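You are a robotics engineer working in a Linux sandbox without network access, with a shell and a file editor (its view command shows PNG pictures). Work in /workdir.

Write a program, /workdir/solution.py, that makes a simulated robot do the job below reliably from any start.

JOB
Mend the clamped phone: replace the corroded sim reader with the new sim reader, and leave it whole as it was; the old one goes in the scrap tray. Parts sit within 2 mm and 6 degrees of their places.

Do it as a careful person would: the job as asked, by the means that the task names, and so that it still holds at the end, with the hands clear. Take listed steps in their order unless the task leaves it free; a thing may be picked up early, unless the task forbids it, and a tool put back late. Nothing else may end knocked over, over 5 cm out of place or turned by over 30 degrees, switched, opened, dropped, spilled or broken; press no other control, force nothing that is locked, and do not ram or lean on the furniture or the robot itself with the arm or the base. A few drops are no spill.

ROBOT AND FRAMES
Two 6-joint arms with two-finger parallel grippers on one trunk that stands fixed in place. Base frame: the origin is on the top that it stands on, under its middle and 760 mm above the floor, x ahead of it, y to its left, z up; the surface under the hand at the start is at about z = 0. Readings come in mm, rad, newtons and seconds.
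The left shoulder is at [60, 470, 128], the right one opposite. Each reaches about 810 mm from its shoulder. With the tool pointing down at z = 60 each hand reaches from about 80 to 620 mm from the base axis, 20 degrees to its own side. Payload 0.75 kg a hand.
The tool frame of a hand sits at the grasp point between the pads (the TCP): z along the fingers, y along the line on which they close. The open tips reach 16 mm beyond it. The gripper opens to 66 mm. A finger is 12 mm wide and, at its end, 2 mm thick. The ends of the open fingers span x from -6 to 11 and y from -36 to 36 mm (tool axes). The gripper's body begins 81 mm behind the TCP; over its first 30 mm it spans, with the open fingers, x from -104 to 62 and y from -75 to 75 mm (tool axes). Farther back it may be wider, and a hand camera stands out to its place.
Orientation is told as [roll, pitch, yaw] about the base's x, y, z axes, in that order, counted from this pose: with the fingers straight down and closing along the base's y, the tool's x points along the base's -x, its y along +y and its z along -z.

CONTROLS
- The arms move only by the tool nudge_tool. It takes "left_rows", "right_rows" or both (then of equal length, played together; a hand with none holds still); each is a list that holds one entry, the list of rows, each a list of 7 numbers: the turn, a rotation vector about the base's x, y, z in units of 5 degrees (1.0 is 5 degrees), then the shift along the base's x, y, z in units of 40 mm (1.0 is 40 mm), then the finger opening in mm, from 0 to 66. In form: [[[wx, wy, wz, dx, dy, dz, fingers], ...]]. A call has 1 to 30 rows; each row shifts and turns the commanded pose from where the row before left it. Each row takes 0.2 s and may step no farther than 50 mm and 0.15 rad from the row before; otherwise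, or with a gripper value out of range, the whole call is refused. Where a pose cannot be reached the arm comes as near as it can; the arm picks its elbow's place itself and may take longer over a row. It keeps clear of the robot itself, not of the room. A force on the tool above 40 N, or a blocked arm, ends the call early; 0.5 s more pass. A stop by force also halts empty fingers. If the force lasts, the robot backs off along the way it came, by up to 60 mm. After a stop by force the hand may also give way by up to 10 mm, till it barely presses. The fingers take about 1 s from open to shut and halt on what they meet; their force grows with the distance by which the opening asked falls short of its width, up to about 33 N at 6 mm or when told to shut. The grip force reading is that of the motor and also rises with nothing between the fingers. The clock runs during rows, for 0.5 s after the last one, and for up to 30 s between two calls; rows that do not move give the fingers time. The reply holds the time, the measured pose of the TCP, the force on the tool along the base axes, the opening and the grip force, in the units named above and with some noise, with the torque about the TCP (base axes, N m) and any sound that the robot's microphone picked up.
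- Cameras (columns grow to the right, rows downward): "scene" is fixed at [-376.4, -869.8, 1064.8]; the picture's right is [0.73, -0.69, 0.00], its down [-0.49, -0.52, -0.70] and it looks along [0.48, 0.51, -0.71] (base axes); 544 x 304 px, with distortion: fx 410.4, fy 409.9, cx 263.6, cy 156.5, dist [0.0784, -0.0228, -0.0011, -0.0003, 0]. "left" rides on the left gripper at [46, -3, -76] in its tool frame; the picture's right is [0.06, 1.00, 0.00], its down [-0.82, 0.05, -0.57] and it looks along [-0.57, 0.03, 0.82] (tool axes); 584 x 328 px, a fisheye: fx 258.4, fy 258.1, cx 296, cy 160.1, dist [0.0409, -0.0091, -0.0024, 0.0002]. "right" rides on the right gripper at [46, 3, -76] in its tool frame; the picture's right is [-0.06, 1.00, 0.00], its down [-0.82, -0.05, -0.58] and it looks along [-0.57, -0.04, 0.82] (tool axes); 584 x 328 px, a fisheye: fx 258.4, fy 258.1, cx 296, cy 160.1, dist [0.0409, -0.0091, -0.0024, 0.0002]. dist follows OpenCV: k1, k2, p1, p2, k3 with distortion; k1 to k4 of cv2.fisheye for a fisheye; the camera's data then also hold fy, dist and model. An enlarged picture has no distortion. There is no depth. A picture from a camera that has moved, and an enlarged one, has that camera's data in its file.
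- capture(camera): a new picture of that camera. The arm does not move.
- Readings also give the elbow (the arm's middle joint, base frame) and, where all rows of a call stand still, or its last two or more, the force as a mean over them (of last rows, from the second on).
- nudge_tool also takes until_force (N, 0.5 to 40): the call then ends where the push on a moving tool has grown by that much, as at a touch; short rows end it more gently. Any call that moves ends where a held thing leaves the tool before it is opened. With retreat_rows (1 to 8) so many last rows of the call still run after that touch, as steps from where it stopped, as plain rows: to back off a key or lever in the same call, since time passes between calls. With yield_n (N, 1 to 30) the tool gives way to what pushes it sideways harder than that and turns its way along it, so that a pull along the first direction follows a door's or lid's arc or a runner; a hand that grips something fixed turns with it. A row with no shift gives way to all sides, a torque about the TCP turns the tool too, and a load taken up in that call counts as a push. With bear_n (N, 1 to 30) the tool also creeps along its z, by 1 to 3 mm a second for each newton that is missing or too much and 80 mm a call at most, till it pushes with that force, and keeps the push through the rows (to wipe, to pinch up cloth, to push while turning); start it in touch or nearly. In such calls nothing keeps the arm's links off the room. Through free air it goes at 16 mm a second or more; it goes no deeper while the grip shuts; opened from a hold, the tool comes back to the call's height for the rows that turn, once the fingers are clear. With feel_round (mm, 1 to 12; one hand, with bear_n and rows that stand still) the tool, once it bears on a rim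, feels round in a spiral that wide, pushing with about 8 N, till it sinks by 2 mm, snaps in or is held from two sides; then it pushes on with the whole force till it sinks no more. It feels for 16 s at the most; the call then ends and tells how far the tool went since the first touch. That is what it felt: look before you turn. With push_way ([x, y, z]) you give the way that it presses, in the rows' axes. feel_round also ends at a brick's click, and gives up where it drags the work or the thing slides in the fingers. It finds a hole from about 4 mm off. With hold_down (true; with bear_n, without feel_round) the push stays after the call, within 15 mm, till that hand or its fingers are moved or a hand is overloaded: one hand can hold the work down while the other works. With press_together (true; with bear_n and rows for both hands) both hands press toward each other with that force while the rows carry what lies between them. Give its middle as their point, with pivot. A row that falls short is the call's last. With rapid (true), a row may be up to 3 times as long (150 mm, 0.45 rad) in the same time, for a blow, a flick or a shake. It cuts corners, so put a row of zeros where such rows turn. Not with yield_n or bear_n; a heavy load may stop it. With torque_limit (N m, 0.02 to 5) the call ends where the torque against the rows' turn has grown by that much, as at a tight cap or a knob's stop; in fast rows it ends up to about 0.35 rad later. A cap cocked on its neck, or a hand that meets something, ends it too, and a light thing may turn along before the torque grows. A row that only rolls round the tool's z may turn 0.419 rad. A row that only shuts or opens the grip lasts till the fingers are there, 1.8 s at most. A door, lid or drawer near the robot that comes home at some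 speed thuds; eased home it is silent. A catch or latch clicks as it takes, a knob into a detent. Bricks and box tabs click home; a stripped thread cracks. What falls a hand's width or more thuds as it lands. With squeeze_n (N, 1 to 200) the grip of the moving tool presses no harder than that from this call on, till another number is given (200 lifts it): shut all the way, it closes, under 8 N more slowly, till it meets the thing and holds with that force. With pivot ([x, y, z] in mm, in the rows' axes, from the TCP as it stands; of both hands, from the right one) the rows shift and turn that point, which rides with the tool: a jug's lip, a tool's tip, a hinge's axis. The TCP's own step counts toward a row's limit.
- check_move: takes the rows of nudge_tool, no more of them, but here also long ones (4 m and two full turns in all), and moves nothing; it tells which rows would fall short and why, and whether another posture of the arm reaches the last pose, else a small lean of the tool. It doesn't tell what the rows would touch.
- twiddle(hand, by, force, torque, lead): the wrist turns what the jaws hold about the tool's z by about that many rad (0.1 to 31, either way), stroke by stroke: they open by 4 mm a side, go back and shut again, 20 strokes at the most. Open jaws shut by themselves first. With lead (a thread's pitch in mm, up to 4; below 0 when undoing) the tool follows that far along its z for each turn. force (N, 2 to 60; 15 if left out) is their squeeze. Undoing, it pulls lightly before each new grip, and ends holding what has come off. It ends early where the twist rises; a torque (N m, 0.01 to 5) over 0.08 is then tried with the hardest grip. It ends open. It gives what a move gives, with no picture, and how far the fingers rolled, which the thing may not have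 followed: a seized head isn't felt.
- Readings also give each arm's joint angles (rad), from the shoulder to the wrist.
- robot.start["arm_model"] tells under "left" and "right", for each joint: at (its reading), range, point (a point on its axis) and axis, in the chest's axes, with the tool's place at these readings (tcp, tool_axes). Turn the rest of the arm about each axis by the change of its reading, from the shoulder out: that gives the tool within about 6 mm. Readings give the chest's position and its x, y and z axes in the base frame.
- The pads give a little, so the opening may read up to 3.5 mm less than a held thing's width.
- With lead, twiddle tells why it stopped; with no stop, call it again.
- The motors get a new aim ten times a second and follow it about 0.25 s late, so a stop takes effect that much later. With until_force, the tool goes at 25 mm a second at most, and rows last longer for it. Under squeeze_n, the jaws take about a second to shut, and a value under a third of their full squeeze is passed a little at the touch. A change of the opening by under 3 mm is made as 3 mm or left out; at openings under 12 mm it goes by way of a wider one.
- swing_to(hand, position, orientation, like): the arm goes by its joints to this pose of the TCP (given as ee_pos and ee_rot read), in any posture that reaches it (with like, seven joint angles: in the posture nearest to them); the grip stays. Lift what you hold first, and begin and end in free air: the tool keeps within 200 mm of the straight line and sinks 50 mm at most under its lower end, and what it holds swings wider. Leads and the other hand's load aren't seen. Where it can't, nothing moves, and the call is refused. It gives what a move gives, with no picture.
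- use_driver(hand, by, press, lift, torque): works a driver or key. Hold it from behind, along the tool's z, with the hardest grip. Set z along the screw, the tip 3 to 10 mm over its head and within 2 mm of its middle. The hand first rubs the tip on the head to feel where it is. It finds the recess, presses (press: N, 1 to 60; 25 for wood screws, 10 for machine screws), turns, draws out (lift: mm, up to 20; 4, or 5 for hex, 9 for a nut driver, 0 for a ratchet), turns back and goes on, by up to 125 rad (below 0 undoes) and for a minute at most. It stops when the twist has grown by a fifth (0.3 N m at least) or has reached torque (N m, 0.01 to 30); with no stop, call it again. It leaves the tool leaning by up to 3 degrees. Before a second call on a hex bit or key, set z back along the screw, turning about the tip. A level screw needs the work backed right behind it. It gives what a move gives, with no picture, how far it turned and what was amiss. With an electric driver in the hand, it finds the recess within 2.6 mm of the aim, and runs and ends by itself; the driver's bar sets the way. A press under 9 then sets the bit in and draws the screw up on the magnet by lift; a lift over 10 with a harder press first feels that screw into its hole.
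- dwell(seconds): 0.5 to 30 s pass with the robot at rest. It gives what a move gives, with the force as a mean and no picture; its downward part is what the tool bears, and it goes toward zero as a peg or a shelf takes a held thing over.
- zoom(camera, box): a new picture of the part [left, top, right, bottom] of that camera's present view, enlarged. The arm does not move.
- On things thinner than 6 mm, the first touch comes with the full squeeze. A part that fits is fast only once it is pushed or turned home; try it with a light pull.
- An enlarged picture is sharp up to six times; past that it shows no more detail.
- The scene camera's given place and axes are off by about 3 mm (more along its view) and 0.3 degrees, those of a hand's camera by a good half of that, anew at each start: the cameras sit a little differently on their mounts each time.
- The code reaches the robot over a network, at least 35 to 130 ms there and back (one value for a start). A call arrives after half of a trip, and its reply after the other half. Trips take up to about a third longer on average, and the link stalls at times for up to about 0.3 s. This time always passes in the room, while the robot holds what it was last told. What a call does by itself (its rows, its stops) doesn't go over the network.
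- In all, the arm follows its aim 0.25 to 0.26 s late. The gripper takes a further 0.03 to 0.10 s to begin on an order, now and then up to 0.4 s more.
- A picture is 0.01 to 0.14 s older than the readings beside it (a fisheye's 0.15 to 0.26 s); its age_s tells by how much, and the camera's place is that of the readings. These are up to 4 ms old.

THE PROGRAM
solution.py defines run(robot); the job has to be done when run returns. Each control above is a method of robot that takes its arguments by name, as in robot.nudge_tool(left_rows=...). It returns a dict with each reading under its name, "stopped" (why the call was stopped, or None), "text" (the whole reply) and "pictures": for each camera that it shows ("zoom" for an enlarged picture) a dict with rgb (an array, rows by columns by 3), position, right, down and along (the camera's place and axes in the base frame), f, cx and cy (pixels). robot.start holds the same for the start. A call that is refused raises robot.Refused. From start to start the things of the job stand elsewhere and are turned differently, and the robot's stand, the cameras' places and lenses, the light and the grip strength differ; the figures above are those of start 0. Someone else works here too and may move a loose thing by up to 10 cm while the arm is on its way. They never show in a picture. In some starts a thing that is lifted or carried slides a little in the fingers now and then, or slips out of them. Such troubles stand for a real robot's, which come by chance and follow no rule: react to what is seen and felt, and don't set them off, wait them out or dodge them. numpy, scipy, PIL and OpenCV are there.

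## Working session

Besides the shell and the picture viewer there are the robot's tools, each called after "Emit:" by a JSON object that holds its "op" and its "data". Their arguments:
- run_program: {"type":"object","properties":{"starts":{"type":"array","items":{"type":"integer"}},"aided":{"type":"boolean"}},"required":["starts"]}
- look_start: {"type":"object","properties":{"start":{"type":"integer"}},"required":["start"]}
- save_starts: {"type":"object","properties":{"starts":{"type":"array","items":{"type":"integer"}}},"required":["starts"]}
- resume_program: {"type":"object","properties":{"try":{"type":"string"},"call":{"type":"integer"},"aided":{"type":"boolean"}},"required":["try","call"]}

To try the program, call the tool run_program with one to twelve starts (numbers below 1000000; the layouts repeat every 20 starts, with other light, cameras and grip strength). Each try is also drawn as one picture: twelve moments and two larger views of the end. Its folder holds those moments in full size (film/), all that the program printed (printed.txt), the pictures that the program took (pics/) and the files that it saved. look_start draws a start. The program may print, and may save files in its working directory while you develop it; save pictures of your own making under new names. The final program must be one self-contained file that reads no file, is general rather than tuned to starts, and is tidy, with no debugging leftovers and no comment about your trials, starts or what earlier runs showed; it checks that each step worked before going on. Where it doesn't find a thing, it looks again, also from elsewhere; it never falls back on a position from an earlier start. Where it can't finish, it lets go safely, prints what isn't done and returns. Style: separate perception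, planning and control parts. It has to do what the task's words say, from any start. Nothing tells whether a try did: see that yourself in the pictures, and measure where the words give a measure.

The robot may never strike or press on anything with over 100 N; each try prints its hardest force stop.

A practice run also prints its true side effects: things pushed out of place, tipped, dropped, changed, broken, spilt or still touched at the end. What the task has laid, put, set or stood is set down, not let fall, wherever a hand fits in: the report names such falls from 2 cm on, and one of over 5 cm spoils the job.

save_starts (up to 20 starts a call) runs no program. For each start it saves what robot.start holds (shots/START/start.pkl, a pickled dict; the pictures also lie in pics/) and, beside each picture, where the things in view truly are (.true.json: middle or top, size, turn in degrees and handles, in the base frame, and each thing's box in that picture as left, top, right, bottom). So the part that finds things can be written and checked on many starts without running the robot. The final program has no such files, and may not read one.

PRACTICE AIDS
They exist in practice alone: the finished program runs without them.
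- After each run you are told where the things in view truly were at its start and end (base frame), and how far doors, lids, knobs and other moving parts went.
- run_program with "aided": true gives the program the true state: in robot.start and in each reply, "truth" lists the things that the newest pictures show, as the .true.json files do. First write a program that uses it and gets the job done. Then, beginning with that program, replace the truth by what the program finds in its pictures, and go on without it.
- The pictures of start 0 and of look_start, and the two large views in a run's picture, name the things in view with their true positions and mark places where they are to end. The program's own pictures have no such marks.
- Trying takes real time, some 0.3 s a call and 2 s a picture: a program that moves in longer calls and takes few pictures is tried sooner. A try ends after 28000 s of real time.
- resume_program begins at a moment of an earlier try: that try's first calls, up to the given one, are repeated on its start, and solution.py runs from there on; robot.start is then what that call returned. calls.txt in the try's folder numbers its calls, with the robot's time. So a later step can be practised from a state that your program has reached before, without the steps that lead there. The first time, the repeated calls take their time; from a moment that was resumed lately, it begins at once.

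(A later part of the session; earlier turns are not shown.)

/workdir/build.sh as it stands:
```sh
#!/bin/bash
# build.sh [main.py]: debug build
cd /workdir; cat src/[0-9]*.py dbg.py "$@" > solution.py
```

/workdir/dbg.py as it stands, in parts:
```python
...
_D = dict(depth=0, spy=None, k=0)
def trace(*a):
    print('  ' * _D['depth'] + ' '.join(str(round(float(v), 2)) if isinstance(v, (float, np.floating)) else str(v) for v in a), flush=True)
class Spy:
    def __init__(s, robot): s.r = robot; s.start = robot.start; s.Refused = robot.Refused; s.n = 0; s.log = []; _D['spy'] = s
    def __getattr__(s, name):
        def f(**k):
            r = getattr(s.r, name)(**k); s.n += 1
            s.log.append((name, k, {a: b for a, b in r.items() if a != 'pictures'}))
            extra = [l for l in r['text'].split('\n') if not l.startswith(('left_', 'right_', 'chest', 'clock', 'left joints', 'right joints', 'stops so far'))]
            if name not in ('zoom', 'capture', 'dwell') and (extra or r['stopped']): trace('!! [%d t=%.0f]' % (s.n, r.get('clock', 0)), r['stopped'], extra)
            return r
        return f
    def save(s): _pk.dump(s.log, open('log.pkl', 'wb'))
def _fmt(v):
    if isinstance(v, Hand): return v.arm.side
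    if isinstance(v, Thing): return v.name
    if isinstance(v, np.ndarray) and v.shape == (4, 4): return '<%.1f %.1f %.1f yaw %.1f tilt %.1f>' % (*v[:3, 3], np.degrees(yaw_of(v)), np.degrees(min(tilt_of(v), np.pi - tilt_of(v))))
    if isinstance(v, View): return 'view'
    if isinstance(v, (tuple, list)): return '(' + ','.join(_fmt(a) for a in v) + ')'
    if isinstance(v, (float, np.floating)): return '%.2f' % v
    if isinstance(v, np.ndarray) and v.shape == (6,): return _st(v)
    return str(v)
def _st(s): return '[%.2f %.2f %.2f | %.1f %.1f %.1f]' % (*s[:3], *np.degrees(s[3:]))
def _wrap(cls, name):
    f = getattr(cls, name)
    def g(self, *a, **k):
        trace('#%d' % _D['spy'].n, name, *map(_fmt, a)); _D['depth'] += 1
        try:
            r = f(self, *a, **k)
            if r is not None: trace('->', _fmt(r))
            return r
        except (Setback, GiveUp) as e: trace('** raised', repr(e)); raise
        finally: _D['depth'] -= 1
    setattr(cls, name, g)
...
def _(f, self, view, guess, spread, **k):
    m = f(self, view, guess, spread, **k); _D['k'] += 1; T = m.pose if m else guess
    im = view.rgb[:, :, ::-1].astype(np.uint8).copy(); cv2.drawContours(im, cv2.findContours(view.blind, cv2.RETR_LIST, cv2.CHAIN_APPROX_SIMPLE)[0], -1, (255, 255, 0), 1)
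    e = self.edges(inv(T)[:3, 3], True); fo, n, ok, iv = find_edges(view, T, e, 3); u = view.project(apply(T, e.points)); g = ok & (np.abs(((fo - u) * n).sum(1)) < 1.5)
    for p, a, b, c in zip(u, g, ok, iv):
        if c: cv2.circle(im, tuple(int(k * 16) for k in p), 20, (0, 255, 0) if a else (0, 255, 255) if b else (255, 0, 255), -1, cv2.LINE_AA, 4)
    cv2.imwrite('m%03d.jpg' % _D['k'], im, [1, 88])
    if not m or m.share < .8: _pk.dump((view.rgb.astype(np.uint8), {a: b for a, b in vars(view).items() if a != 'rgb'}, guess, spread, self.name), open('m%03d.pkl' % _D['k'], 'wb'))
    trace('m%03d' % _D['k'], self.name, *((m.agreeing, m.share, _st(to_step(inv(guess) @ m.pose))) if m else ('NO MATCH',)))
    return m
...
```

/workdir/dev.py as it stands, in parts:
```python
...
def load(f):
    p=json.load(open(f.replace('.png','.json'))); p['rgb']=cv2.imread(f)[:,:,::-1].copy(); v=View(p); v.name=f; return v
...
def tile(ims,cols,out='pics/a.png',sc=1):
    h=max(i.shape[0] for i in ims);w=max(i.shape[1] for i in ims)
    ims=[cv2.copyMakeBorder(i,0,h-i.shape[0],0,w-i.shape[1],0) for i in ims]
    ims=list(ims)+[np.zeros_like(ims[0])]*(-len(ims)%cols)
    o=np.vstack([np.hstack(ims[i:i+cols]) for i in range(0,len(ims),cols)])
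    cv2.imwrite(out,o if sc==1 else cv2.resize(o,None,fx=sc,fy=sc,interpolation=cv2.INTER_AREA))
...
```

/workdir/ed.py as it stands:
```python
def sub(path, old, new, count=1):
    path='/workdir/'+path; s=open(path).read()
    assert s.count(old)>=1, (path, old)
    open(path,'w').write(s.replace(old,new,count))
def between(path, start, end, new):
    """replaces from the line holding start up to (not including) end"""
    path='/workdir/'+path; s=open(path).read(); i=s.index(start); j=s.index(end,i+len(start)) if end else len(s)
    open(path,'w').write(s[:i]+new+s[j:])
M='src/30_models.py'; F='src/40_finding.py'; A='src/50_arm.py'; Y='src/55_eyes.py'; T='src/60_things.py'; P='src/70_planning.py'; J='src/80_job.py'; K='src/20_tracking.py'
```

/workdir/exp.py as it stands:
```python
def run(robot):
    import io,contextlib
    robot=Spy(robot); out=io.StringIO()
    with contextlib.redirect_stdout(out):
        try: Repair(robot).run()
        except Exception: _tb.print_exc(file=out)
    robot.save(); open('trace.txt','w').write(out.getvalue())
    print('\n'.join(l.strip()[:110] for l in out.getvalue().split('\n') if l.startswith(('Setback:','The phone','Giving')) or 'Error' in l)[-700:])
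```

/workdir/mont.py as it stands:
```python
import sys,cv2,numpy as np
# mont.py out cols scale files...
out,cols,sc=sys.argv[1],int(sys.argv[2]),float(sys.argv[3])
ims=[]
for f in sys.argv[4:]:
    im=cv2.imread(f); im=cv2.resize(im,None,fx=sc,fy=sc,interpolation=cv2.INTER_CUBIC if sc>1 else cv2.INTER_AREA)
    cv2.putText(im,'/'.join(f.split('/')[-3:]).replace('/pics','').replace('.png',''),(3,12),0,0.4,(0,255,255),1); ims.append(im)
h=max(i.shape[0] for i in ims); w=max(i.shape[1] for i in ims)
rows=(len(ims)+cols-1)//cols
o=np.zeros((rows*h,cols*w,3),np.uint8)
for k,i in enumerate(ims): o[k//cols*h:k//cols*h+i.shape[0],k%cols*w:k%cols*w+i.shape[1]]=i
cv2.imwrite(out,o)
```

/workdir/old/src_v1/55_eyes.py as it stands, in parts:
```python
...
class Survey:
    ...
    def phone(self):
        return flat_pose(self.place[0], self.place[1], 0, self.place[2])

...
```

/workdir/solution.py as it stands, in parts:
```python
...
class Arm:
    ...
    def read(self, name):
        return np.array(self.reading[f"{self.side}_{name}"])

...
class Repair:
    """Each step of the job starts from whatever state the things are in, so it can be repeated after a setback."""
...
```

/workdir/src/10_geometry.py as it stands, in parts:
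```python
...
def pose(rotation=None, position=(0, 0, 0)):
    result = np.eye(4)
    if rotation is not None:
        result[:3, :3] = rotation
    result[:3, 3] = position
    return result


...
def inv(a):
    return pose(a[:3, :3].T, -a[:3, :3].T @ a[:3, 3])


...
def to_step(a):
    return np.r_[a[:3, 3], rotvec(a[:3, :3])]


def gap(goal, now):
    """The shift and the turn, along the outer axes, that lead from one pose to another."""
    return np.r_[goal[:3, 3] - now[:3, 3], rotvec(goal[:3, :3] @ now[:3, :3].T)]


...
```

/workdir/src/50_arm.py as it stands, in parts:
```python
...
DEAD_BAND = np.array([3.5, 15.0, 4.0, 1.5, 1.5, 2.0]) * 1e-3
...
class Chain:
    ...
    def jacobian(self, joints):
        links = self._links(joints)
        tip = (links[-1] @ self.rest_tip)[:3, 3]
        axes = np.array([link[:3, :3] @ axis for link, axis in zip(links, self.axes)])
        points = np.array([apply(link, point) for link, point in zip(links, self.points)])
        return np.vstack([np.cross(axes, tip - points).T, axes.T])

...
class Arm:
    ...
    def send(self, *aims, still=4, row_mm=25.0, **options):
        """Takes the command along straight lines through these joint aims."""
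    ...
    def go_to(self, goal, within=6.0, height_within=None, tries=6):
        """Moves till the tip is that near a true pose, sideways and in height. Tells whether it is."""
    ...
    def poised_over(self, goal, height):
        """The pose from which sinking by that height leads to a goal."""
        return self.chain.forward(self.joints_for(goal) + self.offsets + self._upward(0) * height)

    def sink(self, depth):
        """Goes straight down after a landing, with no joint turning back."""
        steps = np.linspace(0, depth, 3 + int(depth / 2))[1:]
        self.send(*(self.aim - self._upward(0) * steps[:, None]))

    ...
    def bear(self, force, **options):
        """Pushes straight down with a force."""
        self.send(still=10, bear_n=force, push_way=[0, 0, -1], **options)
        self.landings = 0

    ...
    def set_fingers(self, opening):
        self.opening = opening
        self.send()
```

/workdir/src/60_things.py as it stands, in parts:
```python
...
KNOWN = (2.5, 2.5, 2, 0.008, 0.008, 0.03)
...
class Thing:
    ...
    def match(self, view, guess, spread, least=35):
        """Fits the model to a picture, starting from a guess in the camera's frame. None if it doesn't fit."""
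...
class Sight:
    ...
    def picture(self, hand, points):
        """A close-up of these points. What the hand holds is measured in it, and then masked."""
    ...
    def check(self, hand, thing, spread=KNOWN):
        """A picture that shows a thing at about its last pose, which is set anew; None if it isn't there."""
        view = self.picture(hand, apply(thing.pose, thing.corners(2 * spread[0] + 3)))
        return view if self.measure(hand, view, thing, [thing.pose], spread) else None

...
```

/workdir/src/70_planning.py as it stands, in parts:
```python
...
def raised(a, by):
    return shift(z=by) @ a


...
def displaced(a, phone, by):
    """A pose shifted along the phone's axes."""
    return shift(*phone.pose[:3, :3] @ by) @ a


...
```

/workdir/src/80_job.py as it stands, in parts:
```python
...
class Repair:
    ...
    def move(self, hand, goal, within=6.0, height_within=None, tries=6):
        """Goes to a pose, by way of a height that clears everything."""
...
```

```bash
cd /workdir && python3 mont.py o.png 2 1.0 runs/031_start1/m072.jpg runs/031_start1/m076.jpg runs/031_start1/m077.jpg runs/031_start1/m079.jpg; for s in 1 24 27 25 26 28; do echo "== $s"; sed -n '/fit cover/,$p' runs/031_start$s/trace.txt | grep  "seat error\|^ *sink\|heard" | sed 's/^ *//; s/  */ /g; s/ | [^]]*\] to/] to/' | cut -c1-100 | awk '/^sink/{l2=l1; l1=$0; next} {if(l1) print l2 " // " l1; l1="";l2=""; print}' | sed 's/ to \[[^]]*\]//g' | cut -c1-170 | grep -v "^!!" | tail -n 8; done
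```

```text
== 1
sink 7.45 went [0.44 -0.08 -3.36] F [ -7.7 -11.9 2.7] // sink 11.09 went [-0.48 1.13 -1.03] F [ -9.7 -15. 12.3]
seat error cover [-1.06 0.10 4.30 | 0.6 -4.1 -0.0]
sink 9.02 went [-0.44 -0.72 -5.42] F [-5.6 -8.7 4.4] // sink 10.6 went [-0.18 1.14 -4.25] F [-0.3 0.4 15.4]
seat error cover [-1.61 0.13 4.30 | 0.7 -4.1 -0.0]
sink 8.52 went [0.13 0.50 -4.88] F [-3.1 -4.3 4.6] // sink 10.64 went [-0.32 0.53 -5.35] F [-5.9 -9.7 8.2]
seat error cover [-1.62 -0.03 4.20 | 0.6 -4.0 0.1]
sink 7.42 went [-0.19 -0.39 -4.15] F [ -6.5 -10.4 1. ] // sink 10.27 went [-0.10 0.61 -4.76] F [-5.3 -6.9 7.6]
seat error cover [-1.56 0.11 4.31 | 0.7 -4.2 0.0]
== 24
seat error cover [-1.40 0.08 4.02 | 0.6 -3.5 -0.1]
sink 8.43 went [-0.09 0.24 -6.60] F [-2.5 -5.2 3.8] // sink 8.83 went [0.03 1.11 -3.78] F [ -9.5 -14.4 7.6]
seat error cover [-1.44 0.05 4.06 | 0.7 -3.5 -0.1]
sink 8.42 went [0.08 0.60 -6.21] F [-3.1 -4.6 3.9] // sink 9.2 went [-0.06 0.61 -3.96] F [-3.4 -4.9 8.8]
seat error cover [-1.45 0.07 3.99 | 0.6 -3.5 -0.0]
sink 8.95 went [0.09 -0.06 -7.05] F [-5.9 -9.3 3.7] // sink 8.9 went [-0.04 -0.08 -2.01] F [ -9.6 -15.6 9. ]
seat error cover [0.71 -0.02 0.96 | 0.7 0.3 -0.1]
seat error cover [0.54 -0.16 -0.33 | 0.4 0.2 -0.0]
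== 27
sink 7.78 went [0.07 0.19 -5.75] F [ -6.8 -12.3 -0.3] // sink 9.03 went [0.25 1.37 -4.00] F [-5.2 -9.7 5.3]
seat error cover [-2.17 0.12 3.99 | 0.4 -4.1 -0.1]
sink 7.66 went [0.77 -0.49 -5.97] F [ -7.3 -12.6 0.7] // sink 8.69 went [0.14 0.89 -4.15] F [ -9.3 -14.6 5.6]
seat error cover [-2.17 0.14 4.01 | 0.5 -4.1 -0.1]
sink 8.42 went [0.23 -0.06 -6.07] F [-5.9 -8.8 2.7] // sink 9.35 went [0.19 1.72 -4.54] F [ -8.7 -11.7 6.5]
seat error cover [-2.23 0.12 4.01 | 0.4 -4.1 -0.1]
sink 7.27 went [0.32 -0.15 -3.96] F [-2.5 -4.8 5.3] // sink 10.31 went [0.30 1.43 -5.47] F [ -8.7 -12.3 7.7]
seat error cover [-2.17 0.09 3.99 | 0.4 -4.1 -0.0]
== 25
sink 9.0 went [0.77 -0.60 -9.66] F [-6.3 -7.6 0.2] // sink 6.34 went [-0.04 0.26 -4.97] F [-7.7 -9.6 2.8]
seat error cover [-0.83 -0.20 -0.76 | 0.6 -0.2 -0.0]
seat error cover [-0.67 -0.21 -0.55 | 0.3 -0.3 -0.1]
== 26
sink 8.54 went [0.04 -0.60 -7.70] F [ -7. -11.3 -0.4] // sink 7.84 went [0.74 0.61 -6.00] F [ -9.3 -12.9 1.1]
seat error cover [-0.61 0.02 0.76 | 0.4 -0.3 -0.1]
seat error cover [-0.53 -0.17 -0.35 | 0.2 -0.1 -0.1]
== 28
sink 7.99 went [0.41 0.24 -6.74] F [-3.6 -6.1 1.6] // sink 8.25 went [0.35 0.14 -6.05] F [-1.3 -2.8 5.9]
seat error cover [-0.15 0.01 -0.50 | 0.1 -0.1 -0.1]
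seat error cover [0.08 -0.07 -0.23 | 0.0 -0.3 -0.1]
```

View /workdir/o.png

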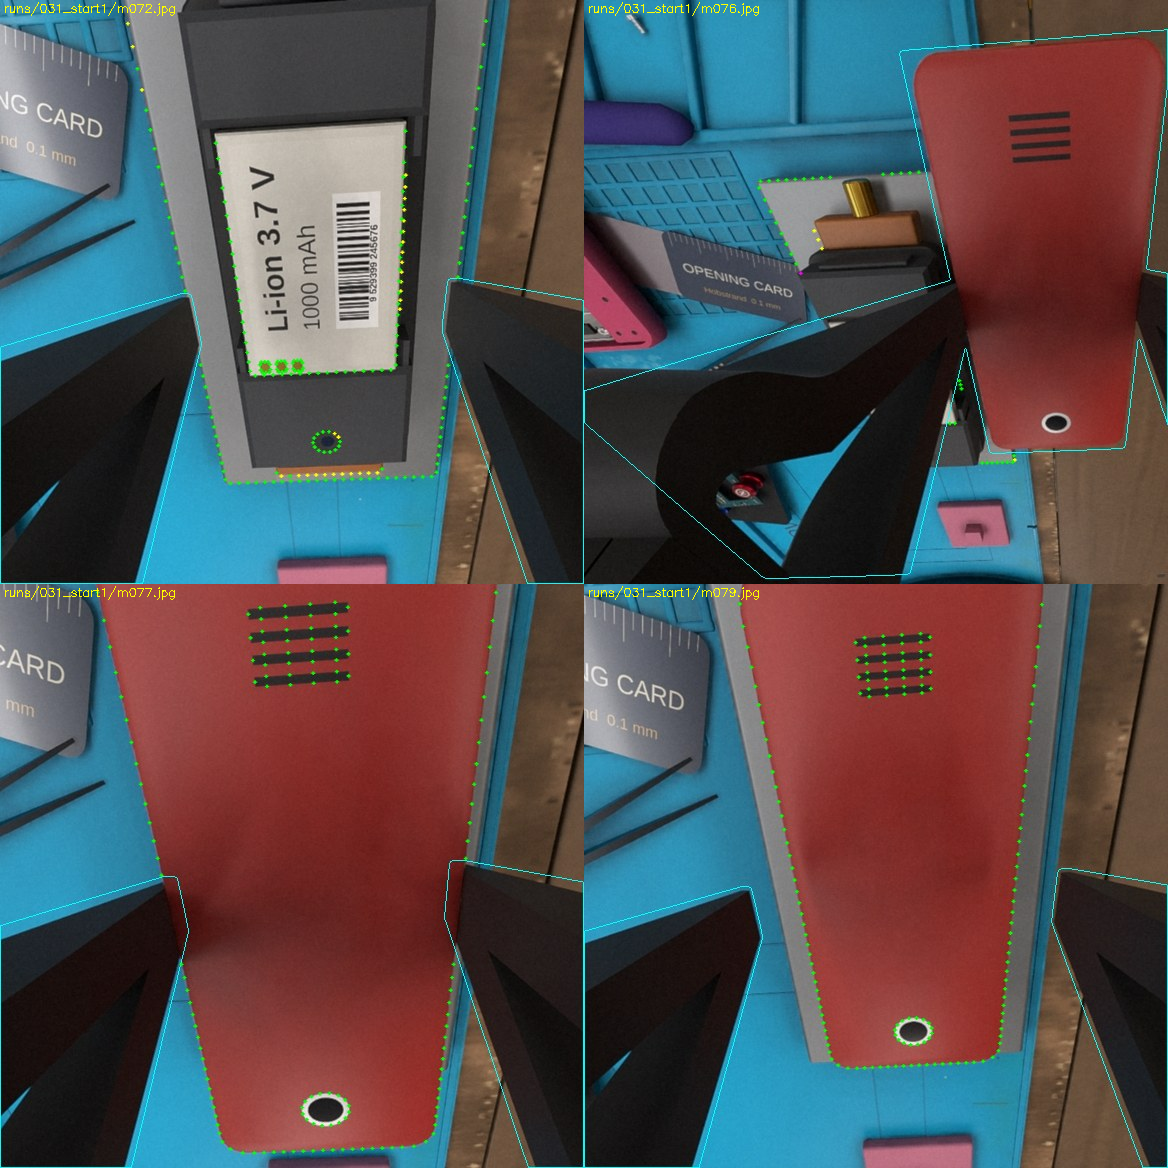

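```bash
cd /workdir && cat > g1.py <<'E'
from dev import *
import sys
def crop(f,box,sc):
    im=cv2.imread(f)[box[1]:box[3],box[0]:box[2]].astype(float); im=np.clip(255*(im/160)**.6,0,255).astype(np.uint8)
    return cv2.resize(im,None,fx=sc,fy=sc,interpolation=cv2.INTER_CUBIC)
log=pickle.load(open('runs/031_start1/log.pkl','rb'))
pics=sorted(glob.glob('runs/031_start1/pics/*_zoom.png'))
zs=[(i,l) for i,l in enumerate(log) if l[0]=='zoom']
print([(i,l[1]['camera'][0],os.path.basename(p)[:3]) for (i,l),p in zip(zs,pics) if 36<i<290])
E
python3 g1.py
```

```text
[(40, 'l', '052'), (47, 'r', '061'), (60, 'r', '078'), (65, 'r', '084'), (71, 'r', '092'), (76, 'r', '098'), (85, 'r', '108'), (90, 'r', '114'), (96, 'r', '121'), (102, 'r', '129'), (110, 'r', '138'), (119, 'r', '148'), (120, 'r', '149'), (126, 'r', '156'), (131, 'l', '162'), (132, 'l', '163'), (136, 'l', '168'), (142, 'l', '174'), (145, 'l', '178'), (147, 'l', '180'), (158, 'l', '193'), (168, 'l', '204'), (173, 'r', '209'), (179, 'r', '216'), (182, 'r', '219'), (184, 'r', '222'), (194, 'r', '233'), (221, 'r', '263'), (229, 'r', '272'), (231, 'r', '274'), (233, 'r', '276'), (237, 'r', '280'), (247, 'r', '291'), (257, 'r', '302'), (259, 'r', '304'), (265, 'r', '310'), (271, 'r', '317'), (274, 'r', '320'), (278, 'r', '324'), (288, 'r', '335')]
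```

```bash
cd /workdir && cat > g1.py <<'E'
from dev import *
def crop(f,box,sc):
    im=cv2.imread(f)[box[1]:box[3],box[0]:box[2]].astype(float); im=np.clip(255*(im/130)**.7,0,255).astype(np.uint8)
    return cv2.resize(im,None,fx=sc,fy=sc,interpolation=cv2.INTER_CUBIC)
p='runs/031_start1/pics/%s_zoom.png'
tile([crop(p%'320',(180,170,400,390),2.6),crop(p%'222',(0,0,584,584),1),crop(p%'219',(0,0,584,584),1),crop(p%'193',(0,0,584,584),1)],2,'o.png')
E
python3 g1.py
```

```text
(no output)
```

View /workdir/o.png

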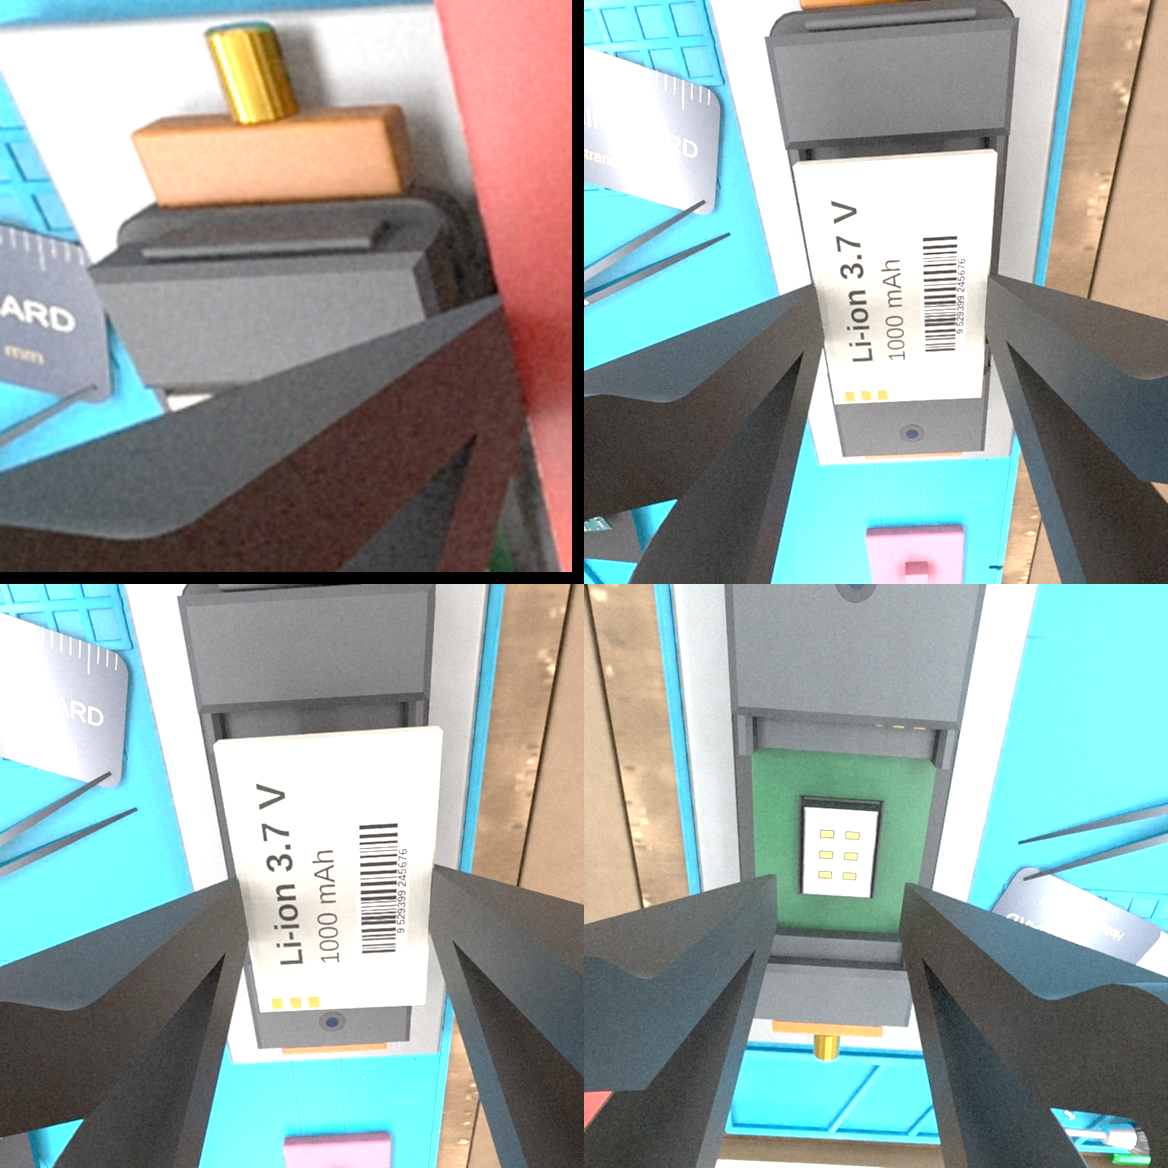

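```bash
cd /workdir
cat > g2.py <<'E'
import re,glob,numpy as np
np.set_printoptions(precision=2,suppress=True,linewidth=200)
num=r'-?\d+\.?\d*'
F=lambda s:np.array([float(x) for x in re.findall(num,s)])
import collections
for r in sorted(glob.glob('runs/031_start*')+glob.glob('runs/030_start[29]')+['runs/030_start10']):
    L=[l.strip() for l in open(r+'/trace.txt')]
    out=collections.defaultdict(list)
    for i,l in enumerate(L):
        m=re.match(r'#\d+ grip (\w+) (.*) <(.*)>',l)
        if m:
            g=F(m[3]); tip=None
            for k in L[i+1:i+40]:
                if re.match(r'#\d+ (lift|recover)',k): break
                s=re.match(r'send \w+ \[([^]]*)\].* w (\S+)',k)
                if s and tip is None: tip=F(s[1])
            k=next((k for k in L[i+1:i+50] if re.match(r'm\d+ '+m[2],k)),None)
            if k is None or 'NO' in k or tip is None: continue
            st=F(k.split('[')[1]); d=tip-g[:3]
            # part frame x = -y base
            out[m[1][0]+' '+m[2][:3]+' %+d'%(90*np.sign(g[3]))].append(st[0]-d[1])
    print(r[5:],'  '.join('%s: %s'%(k,np.array(v)[:4]) for k,v in out.items()))
print('release residual (after seat): x y z')
for r in sorted(glob.glob('runs/031_start*')+glob.glob('runs/030_start[29]')+['runs/030_start10']):
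    L=[l.strip() for l in open(r+'/trace.txt')]
    out=collections.defaultdict(list)
    for i,l in enumerate(L):
        if l.startswith('seat error') and any(re.match(r'#\d+ release',k) for k in L[i-9:i]) and 'NO' not in L[i-1]:
            out[l.split()[2][:3]].append((F(L[i-1].split('[')[1])[:2],F(l.split('[')[1])[:3]))
    print(r[5:],'  '.join('%s: %s seat %s'%(k,*v[0]) for k,v in out.items()))
E
python3 g2.py
```

```text
030_start10 r cov +90: [0.25]  r bat +90: [-0.64]  r old +90: [-0.54]  l new +90: [0.54]  r bat -90: [-1.26]  r cov -90: [-1.11]
030_start2 r cov +90: [-0.09]  r bat +90: [-0.18]  r old +90: [-0.31]  l new +90: [0.4]  r bat -90: [-1.12]  r cov -90: [-1.15]
030_start9 r cov +90: [-0.26]  r bat +90: [-0.11]  r old +90: [-0.63]  l new +90: [-0.98]  r new -90: [1.88]  r bat -90: [1.63]  r cov -90: [1.49]
031_start1 r cov +90: [-0.15]  r bat +90: [0.76]  r old +90: [-0.32]  l new +90: [-0.69]  r bat -90: [1.07 1.06]  r cov -90: [1.02 0.9  0.91 0.46]
031_start24 r cov +90: [-0.61]  r bat +90: [-0.98]  r old +90: [-1.]  l new +90: [-1.14]  r bat -90: [0.27 0.8  0.49 0.18]  r cov -90: [0.39 0.57 0.64 0.44]
031_start25 r cov +90: [-0.76]  r bat +90: [-0.97]  r old +90: [-0.8]  l new +90: [-0.12]  r new -90: [0.33]  r bat -90: [0.05]  r cov -90: [-0.36]
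031_start26 r cov +90: [-0.66]  r bat +90: [-0.89]  r old +90: [-1.07]  l new +90: [-0.29]  r bat -90: [-0.58]  r cov -90: [-0.58]
031_start27 r cov +90: [-0.44]  r bat +90: [-0.27]  r old +90: [-1.09]  l new +90: [-0.81]  r new -90: [1.32 1.62]  l bat +90: [-0.68]  r bat -90: [1.18]  r cov -90: [0.08 0.96 0.61 1.03]
031_start28 r cov +90: [-0.41]  r bat +90: [-0.79]  r old +90: [-1.24]  l new +90: [-0.17]  r bat -90: [-0.22]  r cov -90: [0.06]
release residual (after seat): x y z
030_start10 new: [-0.97  0.36] seat [0.1  0.04 0.08]  bat: [ 0.92 -0.02] seat [-0.83  0.01 -0.42]  cov: [ 0.38 -0.11] seat [-0.32  0.01 -0.7 ]
030_start2 new: [-0.93  0.56] seat [0.19 0.3  1.54]  bat: [ 1.13 -0.42] seat [-0.12  0.36 -0.18]  cov: [ 1.   -0.11] seat [-0.46 -0.06 -0.59]
030_start9 new: [-0.7  -1.12] seat [0.06 0.2  1.51]  bat: [-1.8 -0.8] seat [-1.15  0.7   1.71]  cov: [-0.7  -1.11] seat [-0.3  -0.03  0.69]
031_start1 new: [-0.2  -0.21] seat [-0.02 -0.06  0.61]  bat: [-0.73  0.32] seat [-0.75  0.68  2.71]  cov: [0.8 0.2] seat [-1.47  0.11  4.31]
031_start24 new: [-0.22  0.31] seat [0.05 0.15 1.23]  bat: [-0.31 -0.29] seat [-0.99  1.11  3.4 ]  cov: [ 0.42 -0.74] seat [-1.33  0.09  4.02]
031_start25 new: [ 1.22 -1.37] seat [0.1  0.18 1.17]  bat: [-0.15 -0.74] seat [-0.77  0.46 -0.12]  cov: [ 0.17 -0.8 ] seat [-0.83 -0.2  -0.76]
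031_start26 new: [-1.51  0.64] seat [-0.28  0.22  1.58]  bat: [ 0.53 -0.95] seat [-0.61  0.42  0.14]  cov: [ 0.66 -1.22] seat [-0.61  0.02  0.76]
031_start27 new: [0.49 0.91] seat [3.19 2.11 1.48]  bat: [0.19 0.51] seat [0.61 1.31 3.24]  cov: [-0.14 -0.8 ] seat [-2.13  0.14  4.01]
031_start28 new: [-0.89  0.79] seat [0.12 0.36 1.32]  bat: [ 0.46 -0.54] seat [-0.82  0.13 -0.27]  cov: [ 0.12 -0.36] seat [-0.15  0.01 -0.5 ]
```

Emit:
{"op": "save_starts", "data": {"starts": [24,27]}}

```text
shots/24: start.pkl, pics/000_scene.true.json, pics/000_right.true.json, pics/000_left.true.json
shots/27: start.pkl, pics/000_scene.true.json, pics/000_right.true.json, pics/000_left.true.json
```

```bash
cd /workdir && python3 - <<'E'
from ed import *
between('dbg.py',"class Spy:","def _fmt(v):",'''class Spy:
    """replay=(run, n): the first n calls are answered from that run's log"""
    def __init__(s, robot, replay=None):
        s.r = robot; s.Refused = robot.Refused; s.n = 0; s.log = []; _D['spy'] = s; s.old = []; s.start = robot.start
        if replay:
            import glob
            d = '/workdir/runs/' + replay[0]; s.old = _pk.load(open(d + '/log.pkl', 'rb'))[:replay[1]]
            s.start = _pk.load(open('/workdir/shots/%s/start.pkl' % replay[0].split('start')[1], 'rb'))
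            s.pics = [p for p in sorted(glob.glob(d + '/pics/*.png'), key=lambda p: int(p.split('/')[-1].split('_')[0])) if '/000_' not in p]
            _D['mute'] = True
    def __getattr__(s, name):
        def f(**k):
            if s.n < len(s.old):
                import json
                nm, k0, r = s.old[s.n]; assert nm == name, (s.n, nm, name); r = dict(r)
                if name in ('zoom', 'capture'):
                    p = s.pics.pop(0); d = json.load(open(p[:-3] + 'json')); d['rgb'] = cv2.imread(p)[:, :, ::-1].copy(); r['pictures'] = {'zoom' if name == 'zoom' else k['camera']: d}
                if name == 'nudge_tool':
                    a, b = ([np.sum(v[0], 0)[:6] for q, v in kk.items() if q.endswith('rows')][0] for kk in (k, k0))
                    _D['drift'] = max(_D.get('drift', 0), np.abs(a - b).max() * 40)
                if s.n == len(s.old) - 1: _D['mute'] = False; trace('replayed; drift', _D.get('drift'))
            else: r = getattr(s.r, name)(**k)
            s.n += 1
            s.log.append((name, k, {a: b for a, b in r.items() if a != 'pictures'}))
            extra = [l for l in r['text'].split('\\n') if not l.startswith(('left_', 'right_', 'chest', 'clock', 'left joints', 'right joints', 'stops so far'))]
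            if name not in ('zoom', 'capture', 'dwell') and (extra or r['stopped']): trace('!! [%d t=%.0f]' % (s.n, r.get('clock', 0)), extra)
            return r
        return f
    def save(s): _pk.dump(s.log, open('log.pkl', 'wb'))
''')
sub('dbg.py',"def trace(*a):\n","def trace(*a):\n    if _D.get('mute'): return\n")
sub('dbg.py',"_D['k'] += 1; T = m.pose if m else guess\n","_D['k'] += 1; T = m.pose if m else guess\n    if _D.get('mute'): return m\n")
E
cat > rp.py <<'E'
# offline check of a replay: python3 rp.py run n
import sys,os
os.makedirs('/tmp/rp',exist_ok=True)
src=open('/workdir/solution.py').read(); os.chdir('/tmp/rp'); exec(src)
class Done(BaseException): pass
class R:
    Refused=KeyError; start=None
    def __getattr__(s,n): raise Done()
try: Repair(Spy(R(),(sys.argv[1],int(sys.argv[2])))).run()
except Done: print('ok')
E
./build.sh exp.py; time python3 rp.py 031_start1 272; sed -n '270,274p' runs/031_start1/calls.txt | cut -c1-150
```

```text
Setback: the battery does not go home.
          replayed; drift 0
          m074 cover 138 1.0 [2.11 0.03 -2.98 | -0.2 -0.9 -0.1]
               tip in part [ 4.04 -0.03  8.03] [-0.01  1.18  0.1 ]
        -> right
      -> right
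    #272 lower_into_seat right
ok
270 576.6 s nudge_tool
271 577.8 s dwell
272 577.8 s zoom
273 580.2 s nudge_tool
274 581.4 s dwell
real	0m13.956s
user	0m12.177s
sys	0m0.256s
```

```bash
cd /workdir && cp exp.py main.py && cat > x1.py <<'E'
class Done(BaseException): pass
def sideways(arm, by):
    slope = arm.chain.jacobian(arm.joints + arm.offsets)[:3]
    weighted = slope.T * np.array([1, 0, 1, 30, 30, 0])[:, None]
    turn = weighted @ np.linalg.solve(slope @ weighted, by)
    slack = np.where(np.abs(turn) > 5e-4, DEAD_BAND * np.sign(turn), arm.slack)
    aim = arm.aim + slack - arm.slack
    arm.send(aim, aim + turn / 2, aim + turn, still=3); arm.slack = slack
_old = Repair.lower_into_seat
def trial(self, hand):
    part, arm = hand.held, hand.arm
    if _D['spy'].n < len(_D['spy'].old): return _old(self, hand)
    goal = lambda dx=0, dy=0: displaced(self.phone.pose @ part.seat @ inv(hand.hold), self.phone, (dx, dy, 0))
    def look(tag):
        _D['mute'] = True; self.sight.picture(hand, []); _D['mute'] = False
        e = to_step(inv(self.phone.pose @ part.seat) @ hand.held_pose); print(tag, _st(e), 'Fz', arm.read('contact_force')[2], 'held pitch %.1f' % np.degrees(np.arcsin(hand.hold[2, 0])), arm.sounds, flush=True); _D['mute'] = True
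        return e
    _D['mute'] = True
    for dx, dy, how in ((1, 0, 'slide'), (2, 0, 'slide'), (3, 0, 'slide'), (-1, 0, 'slide'), (4, 0, 'feel'), (-1, 0, 'feel'), (1.5, 1.2, 'slide'), (1.5, -1.2, 'slide')):
        self.move(hand, arm.poised_over(goal(dx, dy), part.lead_in + 4), within=2)
        self.sight.picture(hand, [])
        self.move(hand, arm.poised_over(goal(dx, dy), part.lead_in + 2), within=0.5, height_within=1.2, tries=12)
        arm.sink(gap(arm.tip, goal())[2] - 1)
        e = look('dx %.1f dy %.1f sunk' % (dx, dy))
        if e[2] > 2.6:
            if how == 'slide':
                for k in range(2):
                    sideways(arm, self.phone.pose[:3, 0] * -np.sign(e[4]) * 1.5); e2 = look('    slid')
                    if abs(e2[4]) < 0.02: break
            else:
                arm.send(still=10, bear_n=8, push_way=[0, 0, -1], feel_round=3); print([l for l in arm.reading['text'].split('\n') if not l.startswith(('left', 'right_', 'chest', 'right j'))]); look('    felt')
        if 'snap' in arm.sounds: break
        arm.go_to(raised(arm.tip, 16), within=4)
    raise Done()
Repair.lower_into_seat = trial
def run(robot):
    robot = Spy(robot, ('031_start1', 272))
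    try: Repair(robot).run()
    except Done: pass
    robot.save()
E
./build.sh x1.py
```

```text
(no output)
```

Emit:
{"op": "resume_program", "data": {"try": "031_start1", "call": 272}}

```text
start 1: the program ran to its end; ended at 863 s after 156 calls; force stops 16, the hardest at 42 N; side effects: kp phone is still touched; kp cover is still touched; picture: runs/033_start1/film.png
truly, at the start (base frame, mm): clamped keypad phone middle [343.0, 10.0, 19.0], turned -90.0 degrees; new sim reader middle [345.0, 170.0, 18.0], turned -90.0 degrees; battery cover middle [343.0, 10.0, 32.0], turned -90.0 degrees; scrap tray top [323.0, -189.0, 17.0], turned -90.0 degrees; scrap tray middle [323.0, -189.0, 21.0], turned -90.0 degrees; spare part pad middle [345.0, 170.0, 10.0], turned -90.0 degrees; right mouse button middle [430.0, -263.0, 37.0], slid to -0.0 (shut 0.0, open 1.0); computer mouse middle [405.0, -277.0, 32.0], turned 4.0 degrees; magnet pin middle [472.0, 97.0, 16.0], turned -86.0 degrees; silicone work mat middle [450.0, 100.0, 4.0], turned -90.0 degrees; glue remover middle [504.0, -174.0, 28.0], turned 9.0 degrees; opening card middle [430.0, -34.0, 4.0], turned -20.0 degrees; tweezer leg middle [463.0, 24.0, 7.0], turned to -0.0 degrees (shut 0.0, open 5.0); precision screwdriver middle [490.0, -108.0, 12.0], turned -4.0 degrees; toothbrush middle [496.0, -91.0, 12.0], turned -4.0 degrees; tweezers middle [459.0, 17.0, 7.0], turned -159.0 degrees
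truly, at the end (base frame, mm): clamped keypad phone middle [236.0, -112.0, 16.0], turned -91.0 degrees; new sim reader middle [236.0, -119.0, 25.0], turned -91.0 degrees; battery cover middle [236.0, -108.0, 41.0], turned -91.0 degrees; corroded sim reader middle [321.0, -190.0, 19.0], turned -90.0 degrees; scrap tray top [323.0, -188.0, 17.0], turned -90.0 degrees; scrap tray middle [323.0, -188.0, 21.0], turned -90.0 degrees; tiny screw middle [400.0, -108.0, 4.0], turned -80.0 degrees; tiny screw middle [438.0, -110.0, 4.0], turned 20.0 degrees; tiny screw middle [441.0, -103.0, 4.0], turned -30.0 degrees; opening card middle [430.0, -33.0, 4.0], turned -20.0 degrees; spare part pad middle [345.0, 171.0, 10.0], turned -90.0 degrees; computer mouse middle [405.0, -277.0, 32.0], turned 4.0 degrees; hot air hose middle [402.0, 359.0, 27.0]; right mouse button middle [430.0, -263.0, 37.0], slid to -0.0 (shut 0.0, open 1.0); toothbrush middle [496.0, -90.0, 13.0], turned -4.0 degrees; precision screwdriver middle [490.0, -107.0, 12.0], turned -3.0 degrees
truly, parts that move: right mouse button slides from 0 (shut) to 1 (open) mm: -0 at the start, -0 to -0 on the way, -0 at the end; tweezer leg turns from 0 (shut) to 5 (open) degrees: -0 at the start, -0 to -0 on the way, -0 at the end
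 arm was stopped: stopped in row 4 (right hand): the force on the tool passed its limit at 40 N (the readings are from after the stop); the commanded pose is now the measured one.
Setback: the right arm was stopped: stopped in row 4 (right hand): the force on the tool passed its limit at 40 N (the readings are from after the stop); the commanded pose is now the measured one.
Setback: the right arm was stopped: stopped in row 4 (right hand): the force on the tool passed its limit at 40 N (the readings are from after the stop); the commanded pose is now the measured one.
Giving up, as it went wrong too often. Not done: close the cover, take the hands clear.
Setback: the right arm was stopped: stopped in row 3 (right hand): the force on the tool passed its limit at 40 N (the readings are from after the stop); the commanded pose is now the measured one.
Setback: the right arm was stopped: stopped in row 4 (right hand): the force on the tool passed its limit at 40 N (the readings are from after the stop); the commanded pose is now the measured one.
Setback: the right arm was stopped: stopped in row 7 (right hand): the force on the tool passed its limit at 40 N (the readings are from after the stop); the commanded pose is now the measured one.
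Setback: the right arm was stopped: stopped in row 7 (right hand): the force on the tool passed its limit at 40 N (the readings are from after the stop); the commanded pose is now the measured one.
Setback: the right arm was stopped: stopped in row 6 (right hand): the force on the tool passed its limit at 40 N (the readings are from after the stop); the commanded pose is now the measured one.
Setback: the right arm was stopped: stopped in row 10 (right hand): the force on the tool passed its limit at 40 N (the readings are from after the stop); the commanded pose is now the measured one.
Setback: the right arm was stopped: stopped in row 7 (right hand): the force on the tool passed its limit at 40 N (the readings are from after the stop); the commanded pose is now the measured one.
Setback: the right arm was stopped: stopped in row 6 (right hand): the force on the tool passed its limit at 42 N (the readings are from after the stop); the commanded pose is now the measured one.
Setback: the right arm was stopped: stopped in row 6 (right hand): the force on the tool passed its limit at 42 N (the readings are from after the stop); the commanded pose is now the measured one.
The hands are not clear, as it went wrong too often.
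```

```bash
cd /workdir && head -40 runs/033_start1/printed.txt | cut -c1-220; ls runs/ | tail -4
```

```text
Setback: the battery does not go home.
          replayed; drift 0
          m074 cover 138 1.0 [2.11 0.03 -2.98 | -0.2 -0.9 -0.1]
               tip in part [ 4.04 -0.03  8.03] [-0.01  1.18  0.1 ]
        -> right
      -> right
dx 1.0 dy 0.0 sunk [-0.17 0.41 9.26 | 0.2 -0.1 0.1] Fz 8.6 held pitch -1.9 
    slid [0.64 -0.45 4.00 | -0.1 -3.8 0.2] Fz 3.1 held pitch -5.1 
    slid [1.16 -0.58 4.38 | -0.1 -4.1 -0.0] Fz 1.7 held pitch -5.0 
dx 2.0 dy 0.0 sunk [0.84 -0.27 9.44 | 0.1 0.1 0.3] Fz 9.2 held pitch -5.3 
    slid [0.53 -0.53 8.94 | -0.3 -0.1 0.4] Fz 12.8 held pitch -5.6 
dx 3.0 dy 0.0 sunk [1.49 -0.18 9.30 | -0.2 0.0 0.4] Fz 8.2 held pitch -6.0 
    slid [0.81 -1.01 4.51 | -0.5 -3.2 0.1] Fz 5.3 held pitch -9.1 
    slid [0.72 -0.95 3.97 | -0.5 -3.9 0.2] Fz 10.3 held pitch -9.9 
dx -1.0 dy 0.0 sunk [-2.11 0.55 10.09 | 0.4 0.0 0.4] Fz 9.6 held pitch -10.4 
    slid [-3.12 0.46 9.74 | -0.0 -0.4 0.7] Fz 10.9 held pitch -11.0 
dx 4.0 dy 0.0 sunk [2.83 -0.25 9.27 | 0.2 -0.0 0.3] Fz 10.7 held pitch -11.4 
Setback: the right arm was stopped: stopped in row 10 (right hand): it sank and bears again, or is held from two sides; the commanded pose is now the measured one.
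Setback: the right arm was stopped: stopped in row 3 (right hand): the force on the tool passed its limit at 40 N (the readings are from after the stop); the commanded pose is now the measured one.
Setback: the right arm was stopped: stopped in row 3 (right hand): the force on the tool passed its limit at 40 N (the readings are from after the stop); the commanded pose is now the measured one.
Setback: the right arm was stopped: stopped in row 4 (right hand): the force on the tool passed its limit at 40 N (the readings are from after the stop); the commanded pose is now the measured one.
Setback: the right arm was stopped: stopped in row 3 (right hand): the force on the tool passed its limit at 40 N (the readings are from after the stop); the commanded pose is now the measured one.
Setback: the right arm was stopped: stopped in row 4 (right hand): the force on the tool passed its limit at 40 N (the readings are from after the stop); the commanded pose is now the measured one.
Setback: the right arm was stopped: stopped in row 4 (right hand): the force on the tool passed its limit at 40 N (the readings are from after the stop); the commanded pose is now the measured one.
Setback: the right arm was stopped: stopped in row 4 (right hand): the force on the tool passed its limit at 40 N (the readings are from after the stop); the commanded pose is now the measured one.
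Giving up, as it went wrong too often. Not done: close the cover, take the hands clear.
Setback: the right arm was stopped: stopped in row 3 (right hand): the force on the tool passed its limit at 40 N (the readings are from after the stop); the commanded pose is now the measured one.
Setback: the right arm was stopped: stopped in row 4 (right hand): the force on the tool passed its limit at 40 N (the readings are from after the stop); the commanded pose is now the measured one.
Setback: the right arm was stopped: stopped in row 7 (right hand): the force on the tool passed its limit at 40 N (the readings are from after the stop); the commanded pose is now the measured one.
Setback: the right arm was stopped: stopped in row 7 (right hand): the force on the tool passed its limit at 40 N (the readings are from after the stop); the commanded pose is now the measured one.
Setback: the right arm was stopped: stopped in row 6 (right hand): the force on the tool passed its limit at 40 N (the readings are from after the stop); the commanded pose is now the measured one.
Setback: the right arm was stopped: stopped in row 10 (right hand): the force on the tool passed its limit at 40 N (the readings are from after the stop); the commanded pose is now the measured one.
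Setback: the right arm was stopped: stopped in row 7 (right hand): the force on the tool passed its limit at 40 N (the readings are from after the stop); the commanded pose is now the measured one.
Setback: the right arm was stopped: stopped in row 6 (right hand): the force on the tool passed its limit at 42 N (the readings are from after the stop); the commanded pose is now the measured one.
Setback: the right arm was stopped: stopped in row 6 (right hand): the force on the tool passed its limit at 42 N (the readings are from after the stop); the commanded pose is now the measured one.
The hands are not clear, as it went wrong too often.
031_start26
031_start27
031_start28
033_start1
```

```bash
cd /workdir
python3 - <<'E'
import pickle,numpy as np
L=pickle.load(open('runs/033_start1/log.pkl','rb'))
i=[k for k,l in enumerate(L) if 'feel_round' in l[1]][0]
for k in range(i-3,i+4):
    n,a,r=L[k]; print(k,n,r.get('clock'),r.get('right_ee_pos'),r.get('right_ee_rot'),r.get('right_contact_force'),r.get('right_gripper_width'),r.get('heard'))
print('\n'.join(l for l in L[i][2]['text'].split('\n') if not l.startswith(('left','chest'))))
E
```

```text
333 nudge_tool 712.2 [342.2, 9.3, 62.4] [0.025, -0.244, 1.562] [-3.8, -5.3, 10.9] 46.9 None
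334 dwell 713.3 [342.2, 9.3, 62.4] [0.025, -0.244, 1.562] [-3.8, -4.9, 10.7] 46.9 None
335 zoom None None None None None None
336 nudge_tool 716.8 [341.3, 10.2, 52.8] [0.023, -0.243, 1.559] [-0.2, -0.3, 1.3] 46.9 snap
337 nudge_tool 718.2 [341.3, 10.2, 52.8] [0.024, -0.243, 1.559] [-0.1, -0.2, 0.8] 46.9 None
338 nudge_tool 720.0 [339.3, 7.4, 59.8] [0.038, -0.221, 1.559] [2.9, 6.1, -16.6] 46.9 None
339 nudge_tool 721.7 [341.2, 10.4, 69.0] [0.033, -0.23, 1.562] [4.7, 8.5, -18.1] 46.9 None
clock: 716.8
right_ee_pos: [341.3, 10.2, 52.8]
right_ee_rot: [0.023, -0.243, 1.559]
right_contact_force: [-0.2, -0.3, 1.3]
right_mean force: [-2.11, -2.52, 9.54]
right_moment: [-0.04, -0.21, 0.01]
right_gripper_width: 46.9
right_finger_force: 32.3
right_joint angles: [0.988, 0.653, 0.0, 1.199, 0.168, 1.103, -0.637]
right_elbow: [187.2, -278.0, 330.0]
right joints allow a turn about the tool's z of: [3.665, -2.269]
the right tool went since the first touch: [-1.0, 0.9, -9.7]
heard: snap
stopped in row 10 (right hand): it sank and bears again, or is held from two sides; the commanded pose is now the measured one
```

```bash
cd /workdir && cat > x2.py <<'E'
class Done(BaseException): pass
_old = Repair.grip
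def trial(self, hand, part, goal):
    arm = hand.arm
    if _D['spy'].n < len(_D['spy'].old): return _old(self, hand, part, goal)
    _D['mute'] = True; p0 = part.pose.copy()
    def look(tag):
        self.sight.check(hand, part, KNOWN)
        print(tag, 'part', _st(gap(part.pose, p0)), 'tip', _st(gap(arm.tip, goal)), arm.read('contact_force'), arm.width, flush=True)
    for h in (26, 45, 26, 14, 7, 0):
        arm.go_to(raised(goal, h), within=1.3, height_within=1.0); look('h %d' % h)
    arm.set_fingers(38); look('w38')
    arm.set_fingers(0); look('shut')
    hand.hold = inv(arm.tip) @ part.pose; h0 = hand.hold.copy(); hand.held = part
    for h in (7, 26, 45, 7):
        arm.go_to(raised(goal, h), within=2); self.sight.picture(hand, []); print('held', h, _st(to_step(inv(h0) @ hand.hold)))
    arm.sink(7.5); self.sight.picture(hand, []); print('sunk', _st(to_step(inv(h0) @ hand.hold)), _st(gap(hand.held_pose, p0)), arm.read('contact_force'))
    for f in (8, 16, 2):
        arm.bear(f); self.sight.picture(hand, []); print('bear', f, _st(to_step(inv(h0) @ hand.hold)), _st(gap(hand.held_pose, p0)), arm.read('contact_force'))
    part.pose, hand.held = hand.held_pose, None
    arm.set_fingers(45); look('open')
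    for h in (7, 26):
        arm.go_to(raised(goal, h), within=1.3, height_within=1.0); look('h %d' % h)
    raise Done()
Repair.grip = trial
def run(robot):
    robot = Spy(robot, ('031_start1', 174))
    try: Repair(robot).run()
    except Done: pass
    robot.save()
E
./build.sh x2.py
```

```text
(no output)
```

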